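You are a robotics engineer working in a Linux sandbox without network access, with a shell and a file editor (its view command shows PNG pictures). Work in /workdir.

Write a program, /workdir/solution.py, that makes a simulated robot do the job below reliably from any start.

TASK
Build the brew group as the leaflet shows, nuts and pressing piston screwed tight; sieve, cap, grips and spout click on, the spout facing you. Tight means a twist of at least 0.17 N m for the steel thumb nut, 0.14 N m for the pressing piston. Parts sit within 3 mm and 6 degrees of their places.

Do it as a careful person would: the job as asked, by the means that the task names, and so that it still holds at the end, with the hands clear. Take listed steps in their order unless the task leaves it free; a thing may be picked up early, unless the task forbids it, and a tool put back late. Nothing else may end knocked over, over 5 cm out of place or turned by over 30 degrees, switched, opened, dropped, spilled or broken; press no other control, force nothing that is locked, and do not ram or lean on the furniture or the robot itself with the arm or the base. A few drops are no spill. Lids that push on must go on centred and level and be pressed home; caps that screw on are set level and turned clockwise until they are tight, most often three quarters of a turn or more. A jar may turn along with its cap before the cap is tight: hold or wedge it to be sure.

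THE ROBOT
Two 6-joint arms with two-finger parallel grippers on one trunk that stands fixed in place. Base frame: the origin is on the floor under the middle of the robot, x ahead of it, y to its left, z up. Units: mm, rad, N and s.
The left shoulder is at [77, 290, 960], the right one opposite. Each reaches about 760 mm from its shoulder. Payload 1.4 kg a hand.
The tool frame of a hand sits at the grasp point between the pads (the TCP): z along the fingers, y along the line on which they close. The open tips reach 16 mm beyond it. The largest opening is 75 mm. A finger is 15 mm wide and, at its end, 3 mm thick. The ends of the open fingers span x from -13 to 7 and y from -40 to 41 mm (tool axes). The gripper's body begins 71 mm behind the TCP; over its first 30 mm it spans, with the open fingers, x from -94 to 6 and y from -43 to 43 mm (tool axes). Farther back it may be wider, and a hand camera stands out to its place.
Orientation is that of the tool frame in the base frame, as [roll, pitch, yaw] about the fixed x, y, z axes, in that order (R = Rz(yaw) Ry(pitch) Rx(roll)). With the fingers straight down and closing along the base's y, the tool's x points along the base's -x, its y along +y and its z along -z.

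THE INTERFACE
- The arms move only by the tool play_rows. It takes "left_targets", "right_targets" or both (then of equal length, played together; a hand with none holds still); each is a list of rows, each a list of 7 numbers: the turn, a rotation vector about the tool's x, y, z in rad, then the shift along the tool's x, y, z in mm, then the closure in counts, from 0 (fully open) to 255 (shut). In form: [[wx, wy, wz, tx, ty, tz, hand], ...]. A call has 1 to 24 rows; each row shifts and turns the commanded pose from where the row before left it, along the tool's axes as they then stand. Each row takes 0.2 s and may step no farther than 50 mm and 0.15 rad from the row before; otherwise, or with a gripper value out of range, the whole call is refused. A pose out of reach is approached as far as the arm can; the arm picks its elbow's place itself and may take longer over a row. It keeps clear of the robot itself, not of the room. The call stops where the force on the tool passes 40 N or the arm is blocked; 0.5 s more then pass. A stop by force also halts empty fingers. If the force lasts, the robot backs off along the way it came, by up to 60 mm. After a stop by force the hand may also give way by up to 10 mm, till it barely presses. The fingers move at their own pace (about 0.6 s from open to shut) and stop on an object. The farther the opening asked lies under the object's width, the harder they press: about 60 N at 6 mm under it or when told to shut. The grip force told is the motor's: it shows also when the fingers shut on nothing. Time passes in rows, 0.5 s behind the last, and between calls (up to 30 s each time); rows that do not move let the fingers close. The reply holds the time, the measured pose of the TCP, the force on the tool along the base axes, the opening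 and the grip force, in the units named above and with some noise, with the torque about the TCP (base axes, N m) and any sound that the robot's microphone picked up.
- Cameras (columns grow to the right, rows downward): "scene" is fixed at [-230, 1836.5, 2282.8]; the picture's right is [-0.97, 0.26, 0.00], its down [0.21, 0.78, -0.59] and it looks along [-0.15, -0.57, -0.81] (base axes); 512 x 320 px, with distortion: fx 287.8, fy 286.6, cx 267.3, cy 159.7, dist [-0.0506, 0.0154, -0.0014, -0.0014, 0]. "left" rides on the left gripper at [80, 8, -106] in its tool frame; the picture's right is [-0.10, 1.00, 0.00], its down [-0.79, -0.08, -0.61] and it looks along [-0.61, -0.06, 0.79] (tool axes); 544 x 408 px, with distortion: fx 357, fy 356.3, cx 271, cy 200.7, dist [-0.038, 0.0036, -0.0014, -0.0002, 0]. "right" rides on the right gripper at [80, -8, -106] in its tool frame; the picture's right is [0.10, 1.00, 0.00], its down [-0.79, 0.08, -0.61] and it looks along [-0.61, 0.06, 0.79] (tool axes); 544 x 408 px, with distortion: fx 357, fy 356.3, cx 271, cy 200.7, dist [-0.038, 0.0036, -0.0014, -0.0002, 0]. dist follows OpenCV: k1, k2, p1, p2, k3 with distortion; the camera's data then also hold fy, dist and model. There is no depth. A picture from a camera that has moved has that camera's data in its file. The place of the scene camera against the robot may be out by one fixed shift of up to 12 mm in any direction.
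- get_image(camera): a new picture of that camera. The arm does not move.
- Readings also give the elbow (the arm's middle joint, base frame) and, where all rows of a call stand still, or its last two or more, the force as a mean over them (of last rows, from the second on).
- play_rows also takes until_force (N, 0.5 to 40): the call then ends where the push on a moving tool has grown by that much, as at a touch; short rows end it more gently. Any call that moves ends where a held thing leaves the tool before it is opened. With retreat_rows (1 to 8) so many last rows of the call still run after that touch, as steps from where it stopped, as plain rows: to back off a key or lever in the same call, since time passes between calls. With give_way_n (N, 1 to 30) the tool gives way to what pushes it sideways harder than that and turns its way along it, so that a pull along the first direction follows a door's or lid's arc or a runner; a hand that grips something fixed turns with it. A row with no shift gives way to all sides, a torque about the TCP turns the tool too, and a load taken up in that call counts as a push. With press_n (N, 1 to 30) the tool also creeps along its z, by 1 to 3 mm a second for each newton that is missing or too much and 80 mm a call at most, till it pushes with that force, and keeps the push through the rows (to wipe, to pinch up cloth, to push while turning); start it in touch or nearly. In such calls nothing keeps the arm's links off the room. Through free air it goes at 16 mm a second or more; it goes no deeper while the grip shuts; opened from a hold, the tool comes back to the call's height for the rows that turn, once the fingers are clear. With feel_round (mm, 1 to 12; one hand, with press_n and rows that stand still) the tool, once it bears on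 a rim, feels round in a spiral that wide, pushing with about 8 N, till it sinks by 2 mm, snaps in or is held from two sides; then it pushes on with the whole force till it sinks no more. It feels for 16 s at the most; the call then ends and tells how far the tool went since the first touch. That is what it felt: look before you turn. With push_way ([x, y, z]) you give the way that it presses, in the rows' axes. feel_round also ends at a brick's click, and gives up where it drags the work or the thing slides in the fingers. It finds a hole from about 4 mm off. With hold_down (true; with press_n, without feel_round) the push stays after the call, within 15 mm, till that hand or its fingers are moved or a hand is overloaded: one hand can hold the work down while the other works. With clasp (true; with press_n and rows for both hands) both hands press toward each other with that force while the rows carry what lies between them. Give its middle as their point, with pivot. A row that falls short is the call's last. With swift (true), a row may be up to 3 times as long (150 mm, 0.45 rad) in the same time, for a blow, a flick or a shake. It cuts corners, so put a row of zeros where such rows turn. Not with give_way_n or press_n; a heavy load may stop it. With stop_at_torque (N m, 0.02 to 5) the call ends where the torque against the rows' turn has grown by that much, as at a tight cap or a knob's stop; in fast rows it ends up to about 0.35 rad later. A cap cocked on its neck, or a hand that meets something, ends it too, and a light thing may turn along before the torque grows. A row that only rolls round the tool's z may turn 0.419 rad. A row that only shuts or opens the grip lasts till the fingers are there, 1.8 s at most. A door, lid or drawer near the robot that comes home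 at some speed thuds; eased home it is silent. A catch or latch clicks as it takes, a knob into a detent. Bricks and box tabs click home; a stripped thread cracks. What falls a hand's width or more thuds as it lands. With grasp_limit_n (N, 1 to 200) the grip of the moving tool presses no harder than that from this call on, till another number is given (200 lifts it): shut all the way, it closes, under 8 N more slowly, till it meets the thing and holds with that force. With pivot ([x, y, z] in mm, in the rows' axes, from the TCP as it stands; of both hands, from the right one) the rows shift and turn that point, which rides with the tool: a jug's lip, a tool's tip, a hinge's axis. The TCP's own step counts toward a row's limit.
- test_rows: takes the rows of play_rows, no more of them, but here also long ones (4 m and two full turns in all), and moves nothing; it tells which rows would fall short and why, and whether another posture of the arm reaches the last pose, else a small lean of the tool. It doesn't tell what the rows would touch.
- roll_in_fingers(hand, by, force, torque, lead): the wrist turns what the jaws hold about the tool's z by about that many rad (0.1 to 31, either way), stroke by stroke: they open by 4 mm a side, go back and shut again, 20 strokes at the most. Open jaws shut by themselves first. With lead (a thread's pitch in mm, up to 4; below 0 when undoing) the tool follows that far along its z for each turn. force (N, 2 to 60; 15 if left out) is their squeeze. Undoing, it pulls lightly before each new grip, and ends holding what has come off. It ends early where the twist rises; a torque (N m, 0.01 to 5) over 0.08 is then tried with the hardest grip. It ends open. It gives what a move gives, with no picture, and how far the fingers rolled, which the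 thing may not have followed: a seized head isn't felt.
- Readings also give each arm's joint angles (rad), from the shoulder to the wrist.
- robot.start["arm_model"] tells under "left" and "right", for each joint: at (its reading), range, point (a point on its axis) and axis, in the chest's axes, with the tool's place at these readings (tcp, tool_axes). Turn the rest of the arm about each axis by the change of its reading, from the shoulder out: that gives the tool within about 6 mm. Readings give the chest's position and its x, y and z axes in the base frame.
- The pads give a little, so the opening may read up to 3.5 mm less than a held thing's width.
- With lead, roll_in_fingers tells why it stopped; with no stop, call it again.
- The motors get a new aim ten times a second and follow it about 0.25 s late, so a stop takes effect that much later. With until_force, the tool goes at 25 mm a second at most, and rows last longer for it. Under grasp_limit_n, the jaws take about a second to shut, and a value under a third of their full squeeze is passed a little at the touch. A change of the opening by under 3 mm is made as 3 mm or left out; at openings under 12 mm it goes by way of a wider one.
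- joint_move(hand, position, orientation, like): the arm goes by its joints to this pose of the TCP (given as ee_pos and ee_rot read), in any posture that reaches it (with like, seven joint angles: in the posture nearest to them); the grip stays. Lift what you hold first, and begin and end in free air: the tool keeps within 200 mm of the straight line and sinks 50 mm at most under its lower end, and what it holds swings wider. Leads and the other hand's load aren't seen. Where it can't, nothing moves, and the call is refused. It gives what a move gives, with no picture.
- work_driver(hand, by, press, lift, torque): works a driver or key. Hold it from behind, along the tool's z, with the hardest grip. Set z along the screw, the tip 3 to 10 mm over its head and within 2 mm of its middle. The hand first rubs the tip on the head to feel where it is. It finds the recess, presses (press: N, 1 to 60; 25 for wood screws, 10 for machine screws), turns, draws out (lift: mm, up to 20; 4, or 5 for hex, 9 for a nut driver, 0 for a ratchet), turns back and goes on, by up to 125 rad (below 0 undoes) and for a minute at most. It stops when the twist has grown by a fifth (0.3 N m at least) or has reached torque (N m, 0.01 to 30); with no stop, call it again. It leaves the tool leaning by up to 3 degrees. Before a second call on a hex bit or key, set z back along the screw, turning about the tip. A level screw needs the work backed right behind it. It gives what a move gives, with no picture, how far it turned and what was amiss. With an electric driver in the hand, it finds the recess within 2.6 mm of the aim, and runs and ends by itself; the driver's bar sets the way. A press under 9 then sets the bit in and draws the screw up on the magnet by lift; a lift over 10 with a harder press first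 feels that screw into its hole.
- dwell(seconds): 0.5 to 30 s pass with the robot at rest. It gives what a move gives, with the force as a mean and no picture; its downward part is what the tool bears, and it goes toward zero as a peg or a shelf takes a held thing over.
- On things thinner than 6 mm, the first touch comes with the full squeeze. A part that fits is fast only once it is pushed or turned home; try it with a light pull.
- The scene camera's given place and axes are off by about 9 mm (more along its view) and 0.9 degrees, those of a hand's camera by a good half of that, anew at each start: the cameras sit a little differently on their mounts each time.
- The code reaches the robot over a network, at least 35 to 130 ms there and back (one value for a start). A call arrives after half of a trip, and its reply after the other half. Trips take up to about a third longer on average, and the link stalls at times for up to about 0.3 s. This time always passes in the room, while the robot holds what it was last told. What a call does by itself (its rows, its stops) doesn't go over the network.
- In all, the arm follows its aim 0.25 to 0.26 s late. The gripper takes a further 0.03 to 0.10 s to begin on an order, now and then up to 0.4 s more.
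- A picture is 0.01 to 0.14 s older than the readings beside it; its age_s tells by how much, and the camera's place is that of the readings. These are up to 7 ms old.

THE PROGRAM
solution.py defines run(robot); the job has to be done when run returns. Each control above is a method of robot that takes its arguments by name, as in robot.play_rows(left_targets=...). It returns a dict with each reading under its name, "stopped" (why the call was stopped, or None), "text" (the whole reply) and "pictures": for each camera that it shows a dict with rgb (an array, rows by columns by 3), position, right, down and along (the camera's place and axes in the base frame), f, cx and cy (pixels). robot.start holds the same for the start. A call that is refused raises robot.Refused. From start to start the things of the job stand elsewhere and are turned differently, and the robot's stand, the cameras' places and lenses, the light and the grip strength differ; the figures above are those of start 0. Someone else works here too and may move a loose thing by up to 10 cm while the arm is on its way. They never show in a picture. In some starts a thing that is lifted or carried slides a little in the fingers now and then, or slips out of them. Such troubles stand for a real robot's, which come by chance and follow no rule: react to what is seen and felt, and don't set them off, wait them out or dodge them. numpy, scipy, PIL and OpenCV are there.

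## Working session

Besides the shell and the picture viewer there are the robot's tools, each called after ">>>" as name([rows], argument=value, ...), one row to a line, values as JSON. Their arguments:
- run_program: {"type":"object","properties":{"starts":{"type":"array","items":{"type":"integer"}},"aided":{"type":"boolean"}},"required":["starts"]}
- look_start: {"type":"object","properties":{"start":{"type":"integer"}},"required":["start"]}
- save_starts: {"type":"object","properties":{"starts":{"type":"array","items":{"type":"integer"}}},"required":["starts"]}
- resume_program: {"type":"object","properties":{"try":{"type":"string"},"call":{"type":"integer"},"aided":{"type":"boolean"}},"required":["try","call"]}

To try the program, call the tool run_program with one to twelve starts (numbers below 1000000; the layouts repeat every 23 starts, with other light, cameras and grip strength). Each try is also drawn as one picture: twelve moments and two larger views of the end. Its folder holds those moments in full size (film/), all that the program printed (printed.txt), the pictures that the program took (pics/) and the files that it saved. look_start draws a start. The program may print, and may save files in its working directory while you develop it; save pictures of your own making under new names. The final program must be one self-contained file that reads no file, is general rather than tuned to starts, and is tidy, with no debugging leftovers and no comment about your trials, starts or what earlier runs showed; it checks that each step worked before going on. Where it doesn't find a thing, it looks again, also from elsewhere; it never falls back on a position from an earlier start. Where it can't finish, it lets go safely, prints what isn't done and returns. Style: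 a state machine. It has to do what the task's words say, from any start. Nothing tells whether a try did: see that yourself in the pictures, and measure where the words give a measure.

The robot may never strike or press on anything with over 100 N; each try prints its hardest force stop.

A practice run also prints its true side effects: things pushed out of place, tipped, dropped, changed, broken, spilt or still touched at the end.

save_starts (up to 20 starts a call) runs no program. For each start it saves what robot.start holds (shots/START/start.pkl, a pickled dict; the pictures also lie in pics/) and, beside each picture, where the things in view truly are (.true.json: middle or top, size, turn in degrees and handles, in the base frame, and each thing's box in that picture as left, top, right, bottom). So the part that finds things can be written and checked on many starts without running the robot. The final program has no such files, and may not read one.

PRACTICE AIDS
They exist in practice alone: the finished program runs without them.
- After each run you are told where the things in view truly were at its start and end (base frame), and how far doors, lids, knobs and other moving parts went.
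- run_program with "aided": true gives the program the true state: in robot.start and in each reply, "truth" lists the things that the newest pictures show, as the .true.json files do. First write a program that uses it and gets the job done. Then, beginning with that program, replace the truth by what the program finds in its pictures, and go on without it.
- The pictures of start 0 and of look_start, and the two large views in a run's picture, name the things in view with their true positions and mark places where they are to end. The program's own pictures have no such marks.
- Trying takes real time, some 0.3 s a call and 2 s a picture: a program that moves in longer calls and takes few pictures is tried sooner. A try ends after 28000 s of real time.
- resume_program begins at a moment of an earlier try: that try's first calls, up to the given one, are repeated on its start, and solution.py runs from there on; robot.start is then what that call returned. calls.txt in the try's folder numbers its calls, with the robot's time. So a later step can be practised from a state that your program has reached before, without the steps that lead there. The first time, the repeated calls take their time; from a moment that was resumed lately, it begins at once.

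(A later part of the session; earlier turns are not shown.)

```bash
cd /workdir && cat src/c2_parts.py src/c3_steps.py
```

```text
# ---------------------------------------------------------------- the things' shapes
# Each stands on its origin as it does in the brew group; the label and the spout face -y.

TABLE = 740.0
BOARD_TOP = TABLE + 8
BOARD_HALF = np.array([145.0, 135.0])
ROD_X, ROD_TOP, FRAME_X, TAB_X = 40.0, 139.5, 56.3, 67.3
PIN_HOLE = np.array([6.0, -13.1, 26.3])


def base_solid():
    pieces = [box((-92, 92), (-62, 62), (0, 10.2)), box((-65.9, 65.9), (-32.15, 32.15), (10.2, 13.1)),
              box((-13.1, 13.1), (-13.1, 13.1), (13.1, 39.3))]
    for s in (1, -1):
        pieces += [rod(7.45, 13.1, 39.9, shift(s * ROD_X)),
                   Turned([(0, 39.9), (3.95, 39.9), (3.95, ROD_TOP - 2), (2.5, ROD_TOP), (0, ROD_TOP)], shift(s * ROD_X))]
        for t in (1, -1):
            walls = ((50, 62.6, 26.75, 29.4), (50, 52.7, 17.1, 26.75), (59.9, 62.6, 17.1, 26.75))
            pieces += [box((s * x0, s * x1), (t * y0, t * y1), (13.1, 36)) for x0, x1, y0, y1 in walls]
    label = drawn([(-85.5, -59, 10.2), (-6.9, -59, 10.2), (-6.9, -45.7, 10.2), (-85.5, -45.7, 10.2)], Z, 2)
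    solid = Solid(pieces, [label, mouth(39.3 * Z, Z, 6.2), mouth(PIN_HOLE, -Y, 2.6), mouth(PIN_HOLE * [1, -1, 1], Y, 2.6)], 2)
    return solid.without_foot()


def cylinder_solid():
    pieces = [Turned([(19.8, 0), (23.55, 0), (23.55, 38.6), (26, 38.6), (26, 43.1), (25.2, 43.9), (22.8, 43.9), (19.8, 40.8)])]
    for s in (1, -1):
        pieces += [tube(4.65, 7.95, 0, 19.6, shift(s * ROD_X)), box((s * 22, s * 34), (-2, 2), (0, 19.6))]
    return Solid(pieces)


def plate_solid():
    pieces = [tube(19.9, 22.6, 2.9, 10)]
    for s in (1, -1):
        pieces += [box((-58, 58), (s * 26, s * 28), (8, 11.5)), box((s * TAB_X - 2.7, s * TAB_X + 2.7), (-8, 8), (8, 14.5))]
    slab = box((-76, 76), (-28, 28), (3, 8))
    solid = Solid(pieces + [slab], [mouth([s * ROD_X, 0, 8], Z, 4.65) for s in (1, -1)], 1.6)
    solid.cloud = solid.cloud[np.hypot(solid.cloud[:, 0], solid.cloud[:, 1]) > 19.5]
    return solid


def grip_solid():
    head = Hull([(s * x, t * y, z) for s in (1, -1) for t in (1, -1)
                 for x, y, z in ((6.9, 14.9, 8.6), (6.9, 14.9, 13.4), (5.7, 13.7, 14.6))])
    slot = drawn([(-3.2, -8.5, 0), (3.2, -8.5, 0), (3.2, 8.5, 0), (-3.2, 8.5, 0)], -Z, 1.0)
    return Solid([box((-7, 7), (-15, 15), (0, 8)), head], [slot])


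BOARD = Solid([box(*np.c_[-BOARD_HALF, BOARD_HALF], (0, 8))], spacing=4.0, grain=40.0)
HOLDERS = {
    "parts board": Solid(
        [tube(6.5, 12, 8, 27, shift(-105, -95)), box((-81, -73), (-43, -27), (8, 12.6))]
        + [box((-122, -110), (y - 1.5, y + 1.5), (8, 11)) for y in (-43, -27)]
        + [box((-119, -91), (y - 14, y + 14), (8, 15)) for y in (30, 100)]
        + [rod(4, 8, 28, shift(-15, y)) for y in (25, 85)]
        + [box((72, 108), (y - 3, y + 3), (8, 30)) for y in (-76.5, -63.5, 13.5, 26.5)]),
    "fittings board": Solid([tube(6.5, 12, 8, 17, shift(-60, 100)), rod(4, 8, 15, shift(-65, -25))]
                            + [box((75, 135), (y - 4, y + 4), (8, 17)) for y in (-21, 91)]),
}
RACKED = {"piston ring": [shift(-105, 30, 15)], "sieve": [shift(-105, 100, 15)],
          "spring": [shift(-15, y, 8) for y in (25, 85)], "side frame": [standing(90, y, 8, np.pi / 2) for y in (-70, 20)]}
SOLIDS = {
    "base": base_solid(),
    "parts board": BOARD,
    "fittings board": BOARD,
    "ejector piston": Solid([Turned([
        (0, 0), (4.9, 0), (5.85, 1), (5.85, 7.7), (2.65, 7.7), (2.65, 17.9), (5.85, 17.9), (5.85, 29.3), (18.8, 29.3),
        (18.8, 33.9), (14.75, 33.9), (14.75, 43.5), (13.3, 45), (0, 45)])]),
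    "locking pin": Solid([Turned([
        (0, 0), (1.3, 0), (2.3, 1.2), (2.3, 30.2), (4.4, 30.2), (4.4, 41), (6.95, 41), (6.95, 59.2), (6, 60.2),
        (0, 60.2)])]),
    "piston ring": Solid([Turned([
        (16.2, 0), (18.5, 0), (19.5, 1), (19.5, 5), (18.5, 6), (16.2, 6), (15.3, 5), (15.3, 1)])]),
    "sieve": Solid([Turned([(0, 4.5), (15.2, 4.5), (15.2, 0), (18.9, 0), (18.9, 6), (18, 6.9), (0, 6.9)])]),
    "cylinder": cylinder_solid(),
    "spring": Solid([tube(4.9, 6.7, 0, 58)]),
    "side frame": Solid([box((-2.9, 2.9), (-25.9, 25.9), (0, 105.8))], spacing=1.6),
    "head plate": plate_solid(),
    "thumb nut": Solid([Turned([(4.25, 0), (8, 0), (8, 4.5), (12.3, 4.5), (12.3, 14.1), (11.5, 14.9), (4.25, 14.9)])]),
    "pressing piston": Solid([Turned([
        (0, 0), (18.1, 0), (19.1, 1), (19.1, 26), (23, 26), (23, 29.3), (13.6, 29.3), (13.6, 39.5), (13.9, 39.8),
        (13.9, 59.6), (6.35, 59.6), (6.35, 40), (0, 40)])]),
    "plunger": Solid([Turned([(0, 0), (4.7, 0), (5.9, 1.2), (5.9, 28.7), (4.6, 30), (0, 30)])]),
    "cap": Solid([Turned([
        (0, 10), (6.2, 10), (6.2, 1.5), (7.5, 0), (11.95, 0), (11.95, 13.8), (10.5, 14.9), (3.9, 14.9), (3.9, 22.8),
        (2.9, 23.8), (0, 23.8)])]),
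    "spout": Solid([Turned([(0, 9), (4.3, 9), (4.3, 0), (7.9, 0), (7.9, 17.5), (6.4, 19), (0, 19)]),
                    Turned([(0, 5), (4, 5), (4, 31.1), (3.2, 31.9), (0, 31.9)], shift(z=14.1) @ turn(X, np.pi / 2))]),
    "grip": grip_solid(),
}
PAINT = {"base": ("light", "dark"), "head plate": ("dark",), "cylinder": ("brown",), "side frame": ("light", "dark"),
         "pressing piston": ("light",), "ejector piston": ("light",), "sieve": ("light",), "spring": ("light",),
         "locking pin": ("green",), "piston ring": ("orange",), "thumb nut": ("light",), "cap": ("blue",),
         "grip": ("red",), "spout": ("dark",), "plunger": ("brass",)}
WEIGHT = {"side frame": 0.6, "head plate": 0.7, "cylinder": 0.4, "pressing piston": 0.6, "thumb nut": 0.3}
TWOFOLD = ("cylinder", "side frame", "head plate", "grip")
NOT_ROUND = TWOFOLD + ("base", "spout")
EITHER_WAY_UP = ("piston ring", "spring", "plunger", "side frame")


def symmetries(kind, steps=24):
    """The turns about its own axis after which a part looks the same."""
    count = 2 if kind in TWOFOLD else 1 if kind in NOT_ROUND else steps
    return np.array([turn(Z, 2 * np.pi * k / count) for k in range(count)])


@functools.cache
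def centre_of_mass(kind):
    solid = SOLIDS[kind]
    inner = np.random.default_rng(0).uniform(solid.middle - solid.half, solid.middle + solid.half, (6000, 3))
    return np.mean([apply(S, inner[solid.holds(inner)].mean(0)) for S in symmetries(kind)], 0)


def falls_back(kind, rest, tipped):
    """Whether a part that is tipped out of a rest sinks all the way back into it."""
    ups = unit(np.linspace(rest[2, :3], tipped[2, :3], 8))
    return (np.diff(((centre_of_mass(kind) - SOLIDS[kind].extremes) @ ups.T).max(0)) > 0).all()


@functools.cache
def rests(kind):
    """The ways a thing can lie on a level floor with its middle over the origin; upright comes first."""
    solid, centre, ups = SOLIDS[kind], centre_of_mass(kind), [Z]
    planes = ConvexHull(solid.extremes - centre).equations
    feet = -planes[:, :3] * planes[:, 3:]
    planes = planes[(feet @ planes[:, :3].T + planes[:, 3]).max(1) < 0.002]
    for up in -planes[np.argsort(-planes[:, 3]), :3] if kind != "base" else ():
        same = symmetries(kind, 72)[:, :3, :3] @ up
        if kind in EITHER_WAY_UP:
            same = np.r_[same, same * [1, -1, -1]]
        if (same @ np.transpose(ups)).max() < np.cos(20 * DEG):
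            ups.append(up)
    poses = [pose(R=swing(up, Z)) @ pose(-solid.middle) for up in ups]
    return [shift(z=-apply(T, solid.extremes)[:, 2].min()) @ T for T in poses]


class Thing:
    def __init__(self, kind, T):
        self.kind, self.solid, self.T = kind, SOLIDS[kind], T

    @property
    def middle(self):
        return apply(self.T, self.solid.middle)

    @property
    def cloud(self):
        return apply(self.T, self.solid.cloud)

    def shown(self, weight=1.0):
        return Shown(self.solid, [Link(self.T)], weight)


# ---------------------------------------------------------------- the leaflet's steps

class Step:
    """A part, its seat on the base, how deep it goes in, and how it is made fast.

    The fuss tells how much a tilted hand hinders the fitting.
    """

    def __init__(self, kind, seat, depth, fuss=1.0, press=0, torque=0.0):
        self.kind, self.seat, self.depth, self.fuss, self.press, self.torque = kind, seat, depth, fuss, press, torque


STEPS = [
    Step("ejector piston", shift(z=15.4), 23.9),
    Step("locking pin", pose(PIN_HOLE + 30.2 * Y) @ turn(X, np.pi / 2), 30.2, fuss=-0.5),
    Step("piston ring", shift(z=49.3), 11.1),
    Step("sieve", shift(z=55.9), 4.5, press=20),
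    Step("cylinder", shift(z=39.9), 99.6),
    *[Step("spring", shift(s * ROD_X, 0, 59.5), 80) for s in (1, -1)],
    *[Step("side frame", shift(s * FRAME_X, 0, 15.5), 21.5) for s in (1, -1)],
    Step("head plate", shift(z=118.5), 18),
    *[Step("thumb nut", shift(s * ROD_X, 0, 126.5), 13, fuss=3, torque=0.17) for s in (-1, 1)],
    Step("pressing piston", shift(z=102.5), 26, fuss=3, torque=0.14),
    Step("plunger", shift(z=142.5), 19.6, fuss=0.5),
    Step("cap", shift(z=162.5), 10, press=20),
    Step("spout", shift(z=177.4), 8.9, fuss=2, press=20),
    *[Step("grip", shift(s * TAB_X, 0, 126.5), 6.5, fuss=3, press=20) for s in (-1, 1)],
]
HOSTS = {"piston ring": "ejector piston", "sieve": "ejector piston", "pressing piston": "head plate",
         "plunger": "pressing piston", "cap": "plunger", "spout": "cap", "grip": "head plate"}
LIFT = 45.0  # how far the hand comes straight down on a part, and lifts it
LET_GO = 3.5  # how far each finger opens to let go at a seat
```

```bash
cd /workdir && cat src/d_vision.py src/e_kinematics.py
```

```text
# ---------------------------------------------------------------- fitting solids to pictures

class Link:
    """One pose in a chain of poses. With a spread (six sigmas along its own axes, or a covariance) a fit may move it."""

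    def __init__(self, T, spread=None):
        self.T, self.prior, self.information = T.copy(), T.copy(), None
        if spread is not None:
            spread = np.asarray(spread, float)
            self.information = np.diag(spread ** -2) if spread.ndim == 1 else np.linalg.inv(spread)
        self.covariance = None


def sigmas(length, degrees):
    return np.r_[np.broadcast_to(length, 3), np.broadcast_to(degrees, 3) * DEG]


def chained(links):
    T = np.eye(4)
    for link in links:
        T = T @ link.T
    return T


def doubled(normals):
    return np.c_[normals[:, 0] ** 2 - normals[:, 1] ** 2, 2 * normals[:, 0] * normals[:, 1]]


class Picture:
    """A camera's picture with its lens."""

    def __init__(self, data):
        self.rgb = np.ascontiguousarray(data["rgb"])
        self.height, self.width = self.rgb.shape[:2]
        self.f = np.array([data["f"], data.get("fy", data["f"])])
        self.centre = np.array([data["cx"], data["cy"]])
        self.dist = np.array(data.get("dist", np.zeros(5)), float)
        self.smooth = cv2.GaussianBlur(self.rgb.astype(np.float32), (0, 0), 0.6)
        self.fields = {}

    def project(self, points):
        k1, k2, p1, p2, _ = self.dist
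        x, y = np.moveaxis((points[..., :2] / points[..., 2:].clip(5)).clip(-1.6, 1.6), -1, 0)
        r = x * x + y * y
        gain = 1 + r * (k1 + r * k2)
        return np.stack([x * gain + 2 * p1 * x * y + p2 * (r + 2 * x * x),
                         y * gain + 2 * p2 * x * y + p1 * (r + 2 * y * y)], -1) * self.f + self.centre

    def rays(self, pixels):
        rays = np.c_[(np.reshape(pixels, (-1, 2)) - self.centre) / self.f, np.ones(np.size(pixels) // 2)]
        for _ in range(3):
            rays[:, :2] += (np.reshape(pixels, (-1, 2)) - self.project(100 * rays)) / self.f
        return rays

    def inside(self, pixels, margin=3):
        return ((pixels > margin) & (pixels < [self.width - 1 - margin, self.height - 1 - margin])).all(-1)

    def sample(self, pixels, image=None):
        grid = np.asarray(pixels, np.float32).reshape(len(pixels), -1, 2)
        image = self.smooth if image is None else image
        values = cv2.remap(image, grid, None, cv2.INTER_LINEAR, borderMode=cv2.BORDER_REPLICATE)
        return values.reshape(np.shape(pixels)[:-1] + image.shape[2:])

    def field(self, blur):
        """Edge strength as a vector at twice the edge's angle, so that crossing edges cancel."""
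        if not self.fields:
            gx, gy = cv2.Sobel(self.smooth, -1, 1, 0) / 8, cv2.Sobel(self.smooth, -1, 0, 1) / 8
            mean = np.full((1, 3), 1 / 3)
            xx, yy, xy, level = [cv2.transform(a, mean) for a in (gx * gx, gy * gy, gx * gy, self.smooth)]
            peak = cv2.dilate(xx + yy, np.ones((3, 3))) + (1.5 + 0.025 * level) ** 2
            self.fields[0] = np.dstack([xx - yy, 2 * xy]) / peak[..., None]
        if blur not in self.fields:
            self.fields[blur] = cv2.GaussianBlur(self.fields[0], (0, 0), blur)
        return self.fields[blur]

    def nearest_edges(self, pixels, normals, reach):
        """For each pixel, how far along its normal the likeliest edge lies, and how clear that edge is (0 to 1)."""
        steps = np.arange(-reach - 1.5, reach + 1.6, 0.5)
        line = pixels[:, None] + steps[:, None] * normals[:, None]
        aside = (normals[:, ::-1] * [1, -1])[:, None]
        left, middle, right = [self.sample(line + s * aside) for s in (-1, 0, 1)]
        profile = (left + middle + right) / 3
        across = ((profile[:, 2:] - profile[:, :-2]) ** 2).mean(2)
        lengthwise = ((left - right)[:, 1:-1] ** 2).mean(2) / 4
        slope = np.sqrt(across)
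        noise = (1.2 + 0.02 * profile[:, 1:-1].mean(2)) ** 2
        clear = (across / (across + 5 * lengthwise + noise))[:, 1:-1]
        before, here, after = slope[:, :-2], slope[:, 1:-1], slope[:, 2:]
        steps = steps[2:-2]
        worth = ((here >= before) & (here > after)) * clear * np.sqrt(here) * np.exp(-(steps / reach) ** 2)
        best = (np.arange(len(pixels)), worth.argmax(1))
        fine = 0.25 * (before - after)[best] / ((before - 2 * here + after)[best] - 1e-6)
        return steps[best[1]] + fine.clip(-0.5, 0.5), clear[best] * (worth[best] > 0)


class Shown:
    """A solid at the end of a chain of links. With no weight it only hides others."""

    def __init__(self, solid, links, weight=1.0):
        self.solid, self.links, self.weight = solid, links, weight


class View:
    """A picture, the chain of links to its camera, and what it shows."""

    def __init__(self, picture, camera, shown=()):
        self.picture, self.camera, self.shown = picture, camera, list(shown)

    def hidden(self, points, but=None):
        """Which points (base frame) lie behind one of the shown solids."""
        eye, hidden = chained(self.camera)[:3, 3], np.zeros(len(points), bool)
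        for other in self.shown:
            if other is not but:
                back = inv(chained(other.links))
                hidden |= other.solid.hides(apply(back, points), apply(back, eye))
        return hidden

    def edges(self, item, most=500):
        """The edge points of an item that this view sees, in the item's frame."""
        T = chained(item.links)
        to_camera = inv(chained(self.camera)) @ T
        edges = item.solid.edges(inv(to_camera)[:3, 3])
        ahead = apply(to_camera, edges[0])
        keep = np.flatnonzero((ahead[:, 2] > 20) & self.picture.inside(self.picture.project(ahead)))
        keep = keep[~self.hidden(apply(T, edges[0][keep] + 0.3 * edges[2][keep]), item)]
        if len(keep) > most:
            keep = keep[np.linspace(0, len(keep) - 1, most).astype(int)]
        return [column[keep] for column in edges]

    def traced(self, item, edges):
        """Where edge points fall: in the camera's frame, as pixels, and their outward normals in the picture."""
        to_camera = inv(chained(self.camera)) @ chained(item.links)
        points = apply(to_camera, edges[0])
        pixels = self.picture.project(points)
        along, out = [self.picture.project(points + 0.05 * way @ to_camera[:3, :3].T) - pixels for way in edges[1:3]]
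        normals = unit(along[:, ::-1] * [1, -1])
        return points, pixels, normals * np.where((normals * out).sum(1) < 0, -1, 1)[:, None]

    def best_shift(self, pixels, normals, reach, step=1):
        """The shift of a set of edge pixels that lays it best on the picture's edges, and its score."""
        span = np.arange(-(reach // step), reach // step + 1) * step
        shifts = np.stack(np.meshgrid(span, span), -1).reshape(-1, 2)
        field = self.picture.sample(shifts[:, None] + pixels, self.picture.field(0.8 * step))
        scores = field.reshape(len(shifts), -1) @ doubled(normals).ravel() / len(pixels)
        return shifts[scores.argmax()], float(scores.max())

    def support(self, item, outline_only=True):
        """The share of an item's edge points that lie on an edge of the picture, and how many are in view."""
        edges = self.edges(item)
        if outline_only:
            edges = [column[edges[3]] for column in edges]
        if len(edges[0]) < 5:
            return 0.0, 0
        _, pixels, normals = self.traced(item, edges)
        miss, clear = self.picture.nearest_edges(pixels, normals, 2)
        return float(np.mean(clear * np.exp(-(miss / 1.2) ** 2))), len(miss)


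def chain_columns(links, points, pulls):
    """For each movable link of a chain, how its twist moves the points along their pulls."""
    T = np.eye(4)
    for link in links:
        T = T @ link.T
        if link.information is not None:
            yield link, np.c_[pulls @ T[:3, :3], np.cross(points - T[:3, 3], pulls) @ T[:3, :3]]


def fit(views, reaches=(5, 3, 2, 1.5), most=400):
    """Moves the movable links until the edges of the shown solids lie on those of the pictures."""
    pairs = [(view, item) for view in views for item in view.shown if item.weight]
    links = {id(link): link for view, item in pairs for link in view.camera + item.links
             if link.information is not None}
    slots = {key: slice(6 * k, 6 * k + 6) for k, key in enumerate(links)}
    size, edges = 6 * len(links), {}
    for round_, reach in enumerate(reaches):
        rows, misses, weights = [np.zeros((0, size))], [[]], [[]]
        for k, (view, item) in enumerate(pairs):
            if round_ % 2 == 0:
                edges[k] = view.edges(item, most)
            if len(edges[k][0]) < 5:
                continue
            points, pixels, normals = view.traced(item, edges[k])
            miss, clear = view.picture.nearest_edges(pixels, normals, reach)
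            flat = normals * view.picture.f / points[:, 2:]
            camera = chained(view.camera)
            pulls = np.c_[flat, -(flat * points[:, :2]).sum(1) / points[:, 2]] @ camera[:3, :3].T
            J = np.zeros((len(miss), size))
            for sign, chain in ((1, item.links), (-1, view.camera)):
                for link, columns in chain_columns(chain, apply(camera, points), pulls):
                    J[:, slots[id(link)]] += sign * columns
            rows.append(J)
            misses.append(miss)
            weights.append(item.weight * clear ** 2 * np.where(edges[k][3], 1.0, 0.6))
        J, miss, weight = np.concatenate(rows), np.concatenate(misses), np.concatenate(weights)
        prior, pull = np.zeros((size, size)), np.zeros(size)
        for key, link in links.items():
            prior[slots[key], slots[key]] = link.information
            pull[slots[key]] = link.information @ offset(link.T, link.prior)
        step = np.zeros(size)
        for scale in (0.6, 0.4, 0.3):
            weighted = J.T * (weight / (1 + ((miss - J @ step) / (scale * reach)) ** 2))
            normal = weighted @ J + prior
            step = np.linalg.solve(normal, weighted @ miss + pull)
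        for key, link in links.items():
            link.T = nudge(link.T, step[slots[key]])
    covariance = np.linalg.inv(normal)
    for key, link in links.items():
        link.covariance = covariance[slots[key], slots[key]]


# ---------------------------------------------------------------- the arm's kinematics
# Joints: yaw, shoulder, elbow, wrist pitch, wrist lean and roll, counted alike for both arms.

SHOULDERS = {hand: np.array([60.0, 300.0 * SIDE[hand], 960.0]) for hand in HANDS}
AXES = (2, 1, 1, 1, 0, 2)
LIMBS = np.array([[0, 0, 0], [20, 0, 0], [0, 0, 264], [-60, 0, 245], [0, 0, -74], [0, 0, 0]], float)
WRIST_TO_TOOL = pose([-44, 0, -166.3], np.diag([-1.0, 1, -1]))
PITCH_ZERO = np.array([0, 0, 0, np.pi, 0, 0])
JOINT_RANGE = np.array([[-2.4, -1.2, 0.42, -1.535, -1.535, -2.059], [2.4, 2.05, 3.0, 1.535, 1.535, 2.059]])


def about(axis, angles):
    """Rotation matrices about a coordinate axis."""
    i, j = (axis + 1) % 3, (axis + 2) % 3
    R = np.zeros(np.shape(angles) + (3, 3))
    R[..., axis, axis] = 1
    R[..., i, i] = R[..., j, j] = np.cos(angles)
    R[..., j, i] = np.sin(angles)
    R[..., i, j] = -R[..., j, i]
    return R


def joint_frames(hand, q):
    """The tool's pose, and each joint's place and axis, for one set of joint angles or a stack of them."""
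    q = np.asarray(q) - PITCH_ZERO
    R, p, places, axes = np.broadcast_to(np.eye(3), q.shape[:-1] + (3, 3)), SHOULDERS[hand], [], []
    for k, axis in enumerate(AXES):
        p = p + R @ LIMBS[k]
        R = R @ about(axis, q[..., k])
        places.append(p)
        axes.append(R[..., axis])
    T = np.zeros(q.shape[:-1] + (4, 4))
    T[..., :3, :3], T[..., :3, 3], T[..., 3, 3] = R, p, 1
    return T @ WRIST_TO_TOOL, np.stack(places, -2), np.stack(axes, -2)


def forward(hand, q):
    return joint_frames(hand, q)[0]


def jacobian(hand, q):
    """How the joints shift and turn the tool, along the base axes."""
    T, places, axes = joint_frames(hand, q)
    return np.c_[np.cross(axes, T[:3, 3] - places), axes].T


def inverse(hand, T):
    """The joint angles for a tool pose or a stack of them. Out of reach, the elbow comes out straight."""
    W = T @ inv(WRIST_TO_TOOL)
    w = W[..., :3, 3] - SHOULDERS[hand]
    yaw = np.arctan2(w[..., 1], w[..., 0])
    R = about(2, -yaw) @ W[..., :3, :3]
    pitch, lean = np.arctan2(R[..., 0, 2], R[..., 2, 2]), -np.arcsin(R[..., 1, 2].clip(-1, 1))
    roll = np.arctan2(R[..., 1, 0], R[..., 1, 1])
    out = np.hypot(w[..., 0], w[..., 1]) - LIMBS[4, 2] * np.sin(pitch) - LIMBS[1, 0]
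    up = w[..., 2] - LIMBS[4, 2] * np.cos(pitch)
    upper, fore = np.linalg.norm(LIMBS[2:4], axis=1)
    bend = np.arccos(((out ** 2 + up ** 2 - upper ** 2 - fore ** 2) / (2 * upper * fore)).clip(-1, 1))
    shoulder = np.arctan2(out, up) - np.arctan2(fore * np.sin(bend), upper + fore * np.cos(bend))
    elbow = bend - np.arctan2(LIMBS[3, 0], LIMBS[3, 2])
    return np.stack([yaw, shoulder, elbow, np.pi + pitch - shoulder - elbow, lean, roll], -1)


def leeway(q):
    """How far the nearest joint is from the end of its range."""
    return np.minimum(q - JOINT_RANGE[0], JOINT_RANGE[1] - q).min(-1)


def read_joints(hand, reading):
    """The joint angles that best agree with both the joints and the tool pose of a reading."""
    raw, s = reading[hand + "_joint angles"], SIDE[hand]
    q = np.array([-s * raw[0], raw[1], raw[3], raw[4], s * (raw[5] - np.pi / 2), s * raw[6]])
    miss = reading[hand + "_ee_pos"] - forward(hand, q)[:3, 3]
    J = jacobian(hand, q)[:3]
    return q + J.T @ np.linalg.solve(J @ J.T + 200.0 ** 2 * np.eye(3), miss)
```

```bash
cd /workdir && cat src/f_arm.py src/g_bench.py
```

```text
# ---------------------------------------------------------------- one arm: where it truly is, and how to command it

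STIFFNESS = np.array([80, 80, 80, 10, 10, 10]) * 1000.0  # N mm for each rad
FRICTION = np.array([5, 9, 7.5, 9, 9.2, 10.5]) / 1000  # how far a moving joint trails its command without a load
BACKLASH = np.array([2.7, 1.0, 0.3, 0.2, 1.3, 1.2]) / 1000
FLEX = np.array([0, 0.7, 4.0, 5.0, 3.0, 0]) / 1e6  # bend that the motors do not see, rad for each N mm
# An arm's errors: six joint offsets, the shift of its foot and the tilt of its foot.
ERROR_MEAN = np.array([0, 0.018, 0, 0, 0, 0, 0, 0, 0, 0, -0.018])
ERROR_SPREAD = np.array([0.01, 0.012, 0.015, 0.06, 0.03, 0.05, 4, 4, 5, 0.005, 0.01])
MID_REACH = np.array([0, 0.8, 1.3, 1.04, 0, 0])


def weight_torques(hand, q):
    T, places, axes = joint_frames(hand, q)
    points = np.array([places[1:3].mean(0), places[2:4].mean(0), places[3], places[4], apply(T, [-40, 0, -100])])
    borne = np.array([[14], [10], [4.5], [4], [7]]) * np.tri(5, 6, 1)
    return (borne * (np.cross(points[:, None] - places, -Z) * axes).sum(2)).sum(0)


def weight_bend(hand, q):
    """How much more than in mid-reach the arm's own weight bends its joints."""
    return FLEX * (weight_torques(hand, q) - [0, 9500, 5500, 400, 0, 0])


def foot(hand, errors):
    """Where an arm's foot stands, given that the arm was set up to read true in mid-reach."""
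    tilt = pose(R=rot([*errors[9:11], 0]))
    read, true = forward(hand, [MID_REACH, MID_REACH + errors[:6]])[:, :3, 3]
    return pose(read - apply(tilt, true) + errors[6:9]) @ tilt


class Arm:
    def __init__(self, hand, reading):
        self.hand, self.mount, self.tint = hand, nominal_mount(hand), np.zeros(2)
        self.q = read_joints(hand, reading)
        self.aim, self.slack = self.q.copy(), np.zeros(6)
        self.width, self.closure = reading[hand + "_gripper_width"], 0
        self.held, self.in_hand = None, None
        self.calibrate(ERROR_MEAN)

    def calibrate(self, errors):
        self.errors, self.foot = errors, foot(self.hand, errors)

    def resistance(self, q):
        """How far the joints droop under their command, and how far they trail it as they move."""
        sag = weight_torques(self.hand, q) / STIFFNESS
        return 0.028 * sag + (self.pushing(q, -WEIGHT.get(self.held.kind, 0.1) * Z) if self.held else 0), FRICTION + 0.1 * abs(sag)

    @property
    def at_ease(self):
        """The aim that keeps the arm where it is, with no force."""
        return self.q - self.resistance(self.q)[0]

    def note(self, reading, aims):
        """Takes in a reading after the joints were sent along the aims."""
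        q, moved = self.q, self.q + self.slack
        for aim in aims:
            droop, friction = self.resistance(aim)
            q = q.clip(aim + droop - friction, aim + droop + friction)
            moved = moved.clip(q - BACKLASH, q + BACKLASH)
            self.aim, self.slack = aim, moved - q
        self.q, self.width = read_joints(self.hand, reading), reading[self.hand + "_gripper_width"]

    @property
    def bent(self):
        """The joint angles with their play and bend."""
        return self.q + self.slack + weight_bend(self.hand, self.q)

    @property
    def tool(self):
        return self.true_pose(self.bent)

    def true_pose(self, bent):
        return self.foot @ forward(self.hand, bent + self.errors[:6])

    def pose_at(self, q):
        return self.true_pose(q + weight_bend(self.hand, q))

    def rough_joints(self, T):
        return inverse(self.hand, inv(self.foot) @ T) - self.errors[:6]

    def joints_for(self, T):
        q = self.rough_joints(T)
        return q - weight_bend(self.hand, q)

    def lead(self, path):
        """Aims that lie far enough ahead of a path for the joints to follow it against their friction and play."""
        aims, q, side = [], self.q + self.slack, ((self.aim - self.at_ease) / FRICTION).clip(-1, 1) / 2
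        for target in path:
            moves, (droop, friction) = abs(target - q) > 0.0003, self.resistance(target)
            side, q = np.where(moves, np.sign(target - q), side), np.where(moves, target, q)
            aims.append(target + side * (friction + BACKLASH) - droop)
        return aims

    def fine_joints(self, point, axis):
        """The joint that best moves a point of the tool along an axis, two that trim it sideways, and their levers."""
        J = jacobian(self.hand, self.q + self.errors[:6])
        J = J[:3] + np.cross(J[3:].T, self.tool[:3, :3] @ point).T
        options = [[1, 3, 4], [1, 2, 4], [3, 1, 4], [2, 1, 4]]
        worth = [abs(unit(J[:, o[0]]) @ axis * np.linalg.det(unit(J[:, o].T))) * (0.6 if 2 in o else 1) for o in options]
        joints = options[np.argmax(worth)]
        return joints, J[:, joints]

    def trimming(self, joints, steps):
        """Aims that bring some joints so much further, always from the same side, while friction holds the others."""
        aims = np.tile(self.at_ease, (4, 1))
        aims[:, joints] += steps + (self.slack - BACKLASH + np.outer([1.7, 1.7, -0.8, -0.8], self.resistance(self.q)[1]))[:, joints]
        return aims

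    def pushing(self, q, force, point=None):
        """What to add to an aim so that the tool pushes with a force at a point."""
        J = jacobian(self.hand, q)
        torque = np.zeros(3) if point is None else np.cross(point - self.pose_at(q)[:3, 3], force)
        return J.T @ np.r_[force, torque] / STIFFNESS

    def rows(self, aims):
        poses = forward(self.hand, np.array([self.aim, *aims]))
        return [[*step[3:], *step[:3], self.closure] for step in offset(poses[:-1], poses[1:]).tolist()]

    def shapes(self, width=None):
        """The gripper's solids with their poses in the tool frame."""
        half = (self.width if width is None else width) / 2
        return [(FINGERS[self.hand, s], shift(y=s * half)) for s in (1, -1)] + [(PALM, np.eye(4)), (CAMERA_ARM, np.eye(4))]

    def balls(self, q):
        """Centres and radii of balls that cover the upper arm, the forearm, the wrist and the hand."""
        T, places, _ = joint_frames(self.hand, q + self.errors[:6])
        centres = np.r_[np.linspace(places[1], places[2], 5), np.linspace(places[2], places[3], 7)[1:], places[4:5],
                        apply(T, HAND_BALLS[:, :3])]
        return apply(self.foot, centres), np.r_[np.full(5, 60.0), np.full(5, 45.0), 55, 62, HAND_BALLS[:, 3]]


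def closure_for(width):
    return int(round(255 * (1 - np.clip(width, 0, WIDEST) / WIDEST)))


def stepped(hand, waypoints, length=40.0, angle=0.13):
    """The straight joint path through the waypoints, cut into steps no longer than given; the first is left out."""
    path = []
    for a, b in zip(waypoints, waypoints[1:]):
        poses = forward(hand, np.linspace(a, b, 9))
        far = np.linalg.norm(np.diff(poses[:, :3, 3], axis=0), axis=1).max() / length
        wide = np.linalg.norm(rotvec(poses[:-1, :3, :3].transpose(0, 2, 1) @ poses[1:, :3, :3]), axis=1).max() / angle
        path += list(np.linspace(a, b, int(8 * max(far, wide)) + 2)[1:])
    return path


class Body:
    """The robot's two arms, and the calls that move them."""

    def __init__(self, robot):
        self.robot, self.reading = robot, robot.start
        self.arms = {hand: Arm(hand, robot.start) for hand in HANDS}
        self.sounds = ""

    def other(self, arm):
        return self.arms[OTHER[arm.hand]]

    def rest(self, arm):
        """Makes the arm's command its present pose."""
        aim = arm.at_ease.clip(*JOINT_RANGE)
        T = forward(arm.hand, aim)
        with contextlib.suppress(self.robot.Refused):
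            self.reading = self.robot.joint_move(hand=arm.hand, position=T[:3, 3].tolist(),
                                                 orientation=Rotation.from_matrix(T[:3, :3]).as_euler("xyz").tolist())
        arm.note(self.reading, [aim])

    def take_in(self, arm, reading, aims):
        trace_motion(arm, reading, aims)
        self.reading = reading
        self.sounds += reading["text"]
        arm.note(reading, aims)
        self.other(arm).note(reading, [])
        trace_call(arm, reading)

    def play(self, arm, aims, width=None, **options):
        """Sets the fingers if a width is given, then sends aims to an arm, one a row. Tells whether all of them were carried out."""
        pace = 3 if options.get("swift") else 1
        aims, done = stepped(arm.hand, [arm.aim, *(aim.clip(*JOINT_RANGE) for aim in aims)], 49 * pace, 0.147 * pace), True
        if width is not None:
            arm.closure, aims = closure_for(width), [arm.aim] + aims
        while aims and done:
            batch, aims = aims[:24], aims[24:]
            self.take_in(arm, self.robot.play_rows(**{arm.hand + "_targets": arm.rows(batch)}, **options), batch)
            done = not self.reading["stopped"] and "out of reach" not in self.reading["text"]
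        if not done:
            self.rest(arm)
        if arm.held and arm.width < 2.5:
            lost, arm.held = arm.held, None
            lost.T = arm.tool @ arm.in_hand
            raise Trouble("the %s slipped from the fingers" % lost.kind)
        return done

    def follow(self, arm, waypoints, length=40.0, width=None):
        """Moves along straight joint paths and eases into the last waypoint."""
        path = stepped(arm.hand, [arm.q + arm.slack, *waypoints], length, 0.125)
        before = path[-2] if len(path) > 1 else arm.q + arm.slack
        return self.play(arm, arm.lead(path[:-1] + [0.2 * before + 0.8 * path[-1], path[-1], path[-1]]), width)

    def line(self, arm, target, length=15.0, width=None):
        """Moves the tool in a straight line."""
        start = arm.tool
        twist = offset(start, target)
        count = int(np.linalg.norm(twist[:3]) / (0.95 * length)) + 1
        return self.follow(arm, [arm.joints_for(nudge(start, twist * k / count)) for k in range(1, count + 1)], length, width)

    def correct(self, arm, target):
        """Takes out most of a small error with all joints."""
        miss, ahead = arm.joints_for(target) - arm.q - arm.slack, arm.aim - arm.at_ease
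        _, friction = arm.resistance(arm.q)
        lag = np.where(np.sign(miss) * ahead > 0.5 * friction, np.minimum(abs(ahead), 1.2 * friction), 0.85 * friction + BACKLASH)
        self.play(arm, [arm.at_ease + (abs(miss) > 0.0015) * (miss + np.sign(miss) * lag)])

    def settle(self, arm, target, point, axis=Z, within=0.5, short=(-1.0, 1.0), tries=8):
        """Brings a point of the tool over its target, short of it along an axis by so much. Gives the error left.

        The joints land a little off at random, so the wrist is trimmed again and again while friction holds the rest.
        """
        bias, trimmed = np.zeros(6), False
        for attempt in range(tries + 1):
            miss = apply(target, point) - apply(arm.tool, point)
            (_, *trims), J = arm.fine_joints(point, axis)
            steps = np.linalg.solve(J, miss)[1:]
            ahead, error = -miss @ axis, np.linalg.norm(miss - J[:, 0] * (miss @ axis) / (J[:, 0] @ axis))
            level = short[0] - 0.15 * attempt < ahead < short[1] + 0.15 * attempt
            if attempt == tries or level and error < within * (1 + 0.15 * attempt):
                return error
            trace('     settle', error, ahead, trims, steps * 1000)
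            bias[trims] += 0.5 * trimmed * steps
            if trimmed := level and error < 4:
                self.play(arm, arm.trimming(trims, steps) + bias)
            else:
                self.correct(arm, pose(np.mean(short) * axis) @ target)

    def peck(self, arm, spot, point, axis, depth, anew):
        """Sends a point of the tool past a spot by one joint alone. To aim anew, it first backs off and is trimmed."""
        (main, *trims), J = arm.fine_joints(point, axis)
        inward, miss = np.eye(6)[main] / (-J[:, 0] @ axis), spot - apply(arm.tool, point)
        ease, lag, aims = arm.at_ease, np.sign(inward) * arm.resistance(arm.q)[1], []
        if anew:
            steps = np.linalg.solve(J, miss)[1:]
            aims = [ease - 5 * inward - lag] * 3 + list(arm.trimming(trims, steps) - 5 * inward)
            ease[trims] += steps
        self.play(arm, aims + [ease + lag + way * inward for way in np.linspace(2 - 5 * anew, depth - miss @ axis, 5)])

    def push(self, arm, point, axis, force, stir=0.0):
        """Pushes with a point of the tool against an axis for a moment, while a sideways force goes round."""
        (main, *_), J = arm.fine_joints(point, axis)
        lag = np.eye(6)[main] * np.sign(-J[:, 0] @ axis) * arm.resistance(arm.q)[1]
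        efforts = np.r_[0.1, 0.25, 0.45, 0.65, 0.85, np.ones(14 if stir else 3), 0.65, 0.3]
        angles, stirs = np.arange(len(efforts)) * 0.9, stir * efforts * np.linspace(0.3, 1.1, len(efforts))
        forces = np.c_[stirs * np.cos(angles), stirs * np.sin(angles), -force * efforts] @ swing(Z, axis).T
        self.play(arm, [arm.at_ease + lag + arm.pushing(arm.q, force, apply(arm.tool, point)) for force in forces] + [arm.at_ease])

    def look(self, arm):
        return Shot(Picture(self.robot.get_image(camera=arm.hand)["pictures"][arm.hand]), arm)

    def grip(self, arm, width, force=200):
        """Opens the fingers to a width, or with a width of zero shuts them with a force."""
        return self.play(arm, [], width, grasp_limit_n=force)


# ---------------------------------------------------------------- what stands on the bench

CELL = 4.0
PLAN = np.stack(np.meshgrid(np.arange(120, 900, CELL), np.arange(-640, 780, CELL), TABLE, indexing="ij"), -1)[:, :, 0]
IN_REACH = np.any([np.linalg.norm((PLAN - shoulder)[..., :2], axis=2) < 710 for shoulder in SHOULDERS.values()], 0)


def cells_of(points):
    cells = ((np.asarray(points)[..., :2] - PLAN[0, 0, :2]) / CELL).round().astype(int)
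    return cells[..., 0].clip(0, PLAN.shape[0] - 1), cells[..., 1].clip(0, PLAN.shape[1] - 1)


def on_plan(values, points):
    return values[cells_of(points)]


def depth_in(mask):
    """How far inside a mask on the plan each cell lies."""
    return CELL * cv2.distanceTransform(np.uint8(mask), cv2.DIST_L2, 5)


class Bench:
    def __init__(self, boards, table, seen):
        """Takes the share of table colour and the number of views for each cell of the plan."""
        self.boards, self.things = boards, []
        self.holders = np.concatenate([apply(board.T, HOLDERS[board.kind].cloud) for board in boards])
        between = ((PLAN[..., 1] < boards[0].T[1, 3]) & (PLAN[..., 1] > boards[1].T[1, 3])
                   & (abs(PLAN[..., 0] - np.mean([board.T[0, 3] for board in boards]) - 20) < 165))
        ours = (table > 0.6) | between | (self.ground(PLAN, 4) > TABLE)
        foreign = cv2.morphologyEx(np.uint8(~ours), cv2.MORPH_OPEN, np.ones((19, 19))) > 0
        corner = np.percentile(PLAN[~foreign], 0.5, axis=0)
        taken = foreign & (seen > 0) & (PLAN[..., 0] > corner[0] + 150) & (PLAN[..., 1] > corner[1] + 40)
        self.clutter = TABLE + taken * (35 + 2.2 * depth_in(taken)).clip(0, 330)
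        self.room = depth_in(~foreign)
        self.foreign = (self.room < 10) & (self.ground(PLAN) == TABLE)

    def racked(self, kind):
        """The poses that parts of a kind have in their holders."""
        return [self.boards[0].T @ T for T in RACKED.get(kind, ())]

    def ground(self, points, margin=0.0):
        """The height of the table or board under each point."""
        over = [(abs(apply(inv(board.T), points)[..., :2]) < BOARD_HALF + margin).all(-1) for board in self.boards]
        return np.where(np.any(over, 0), BOARD_TOP, TABLE)

    def uneven(self, points, margin=3.0):
        """Whether a board's edge or a holder lies under the points."""
        step = self.ground(points, margin).max() > self.ground(points, -margin).min()
        return step or cKDTree(points[:, :2]).query(self.holders[:, :2], distance_upper_bound=margin + 2)[0].min() < np.inf
```

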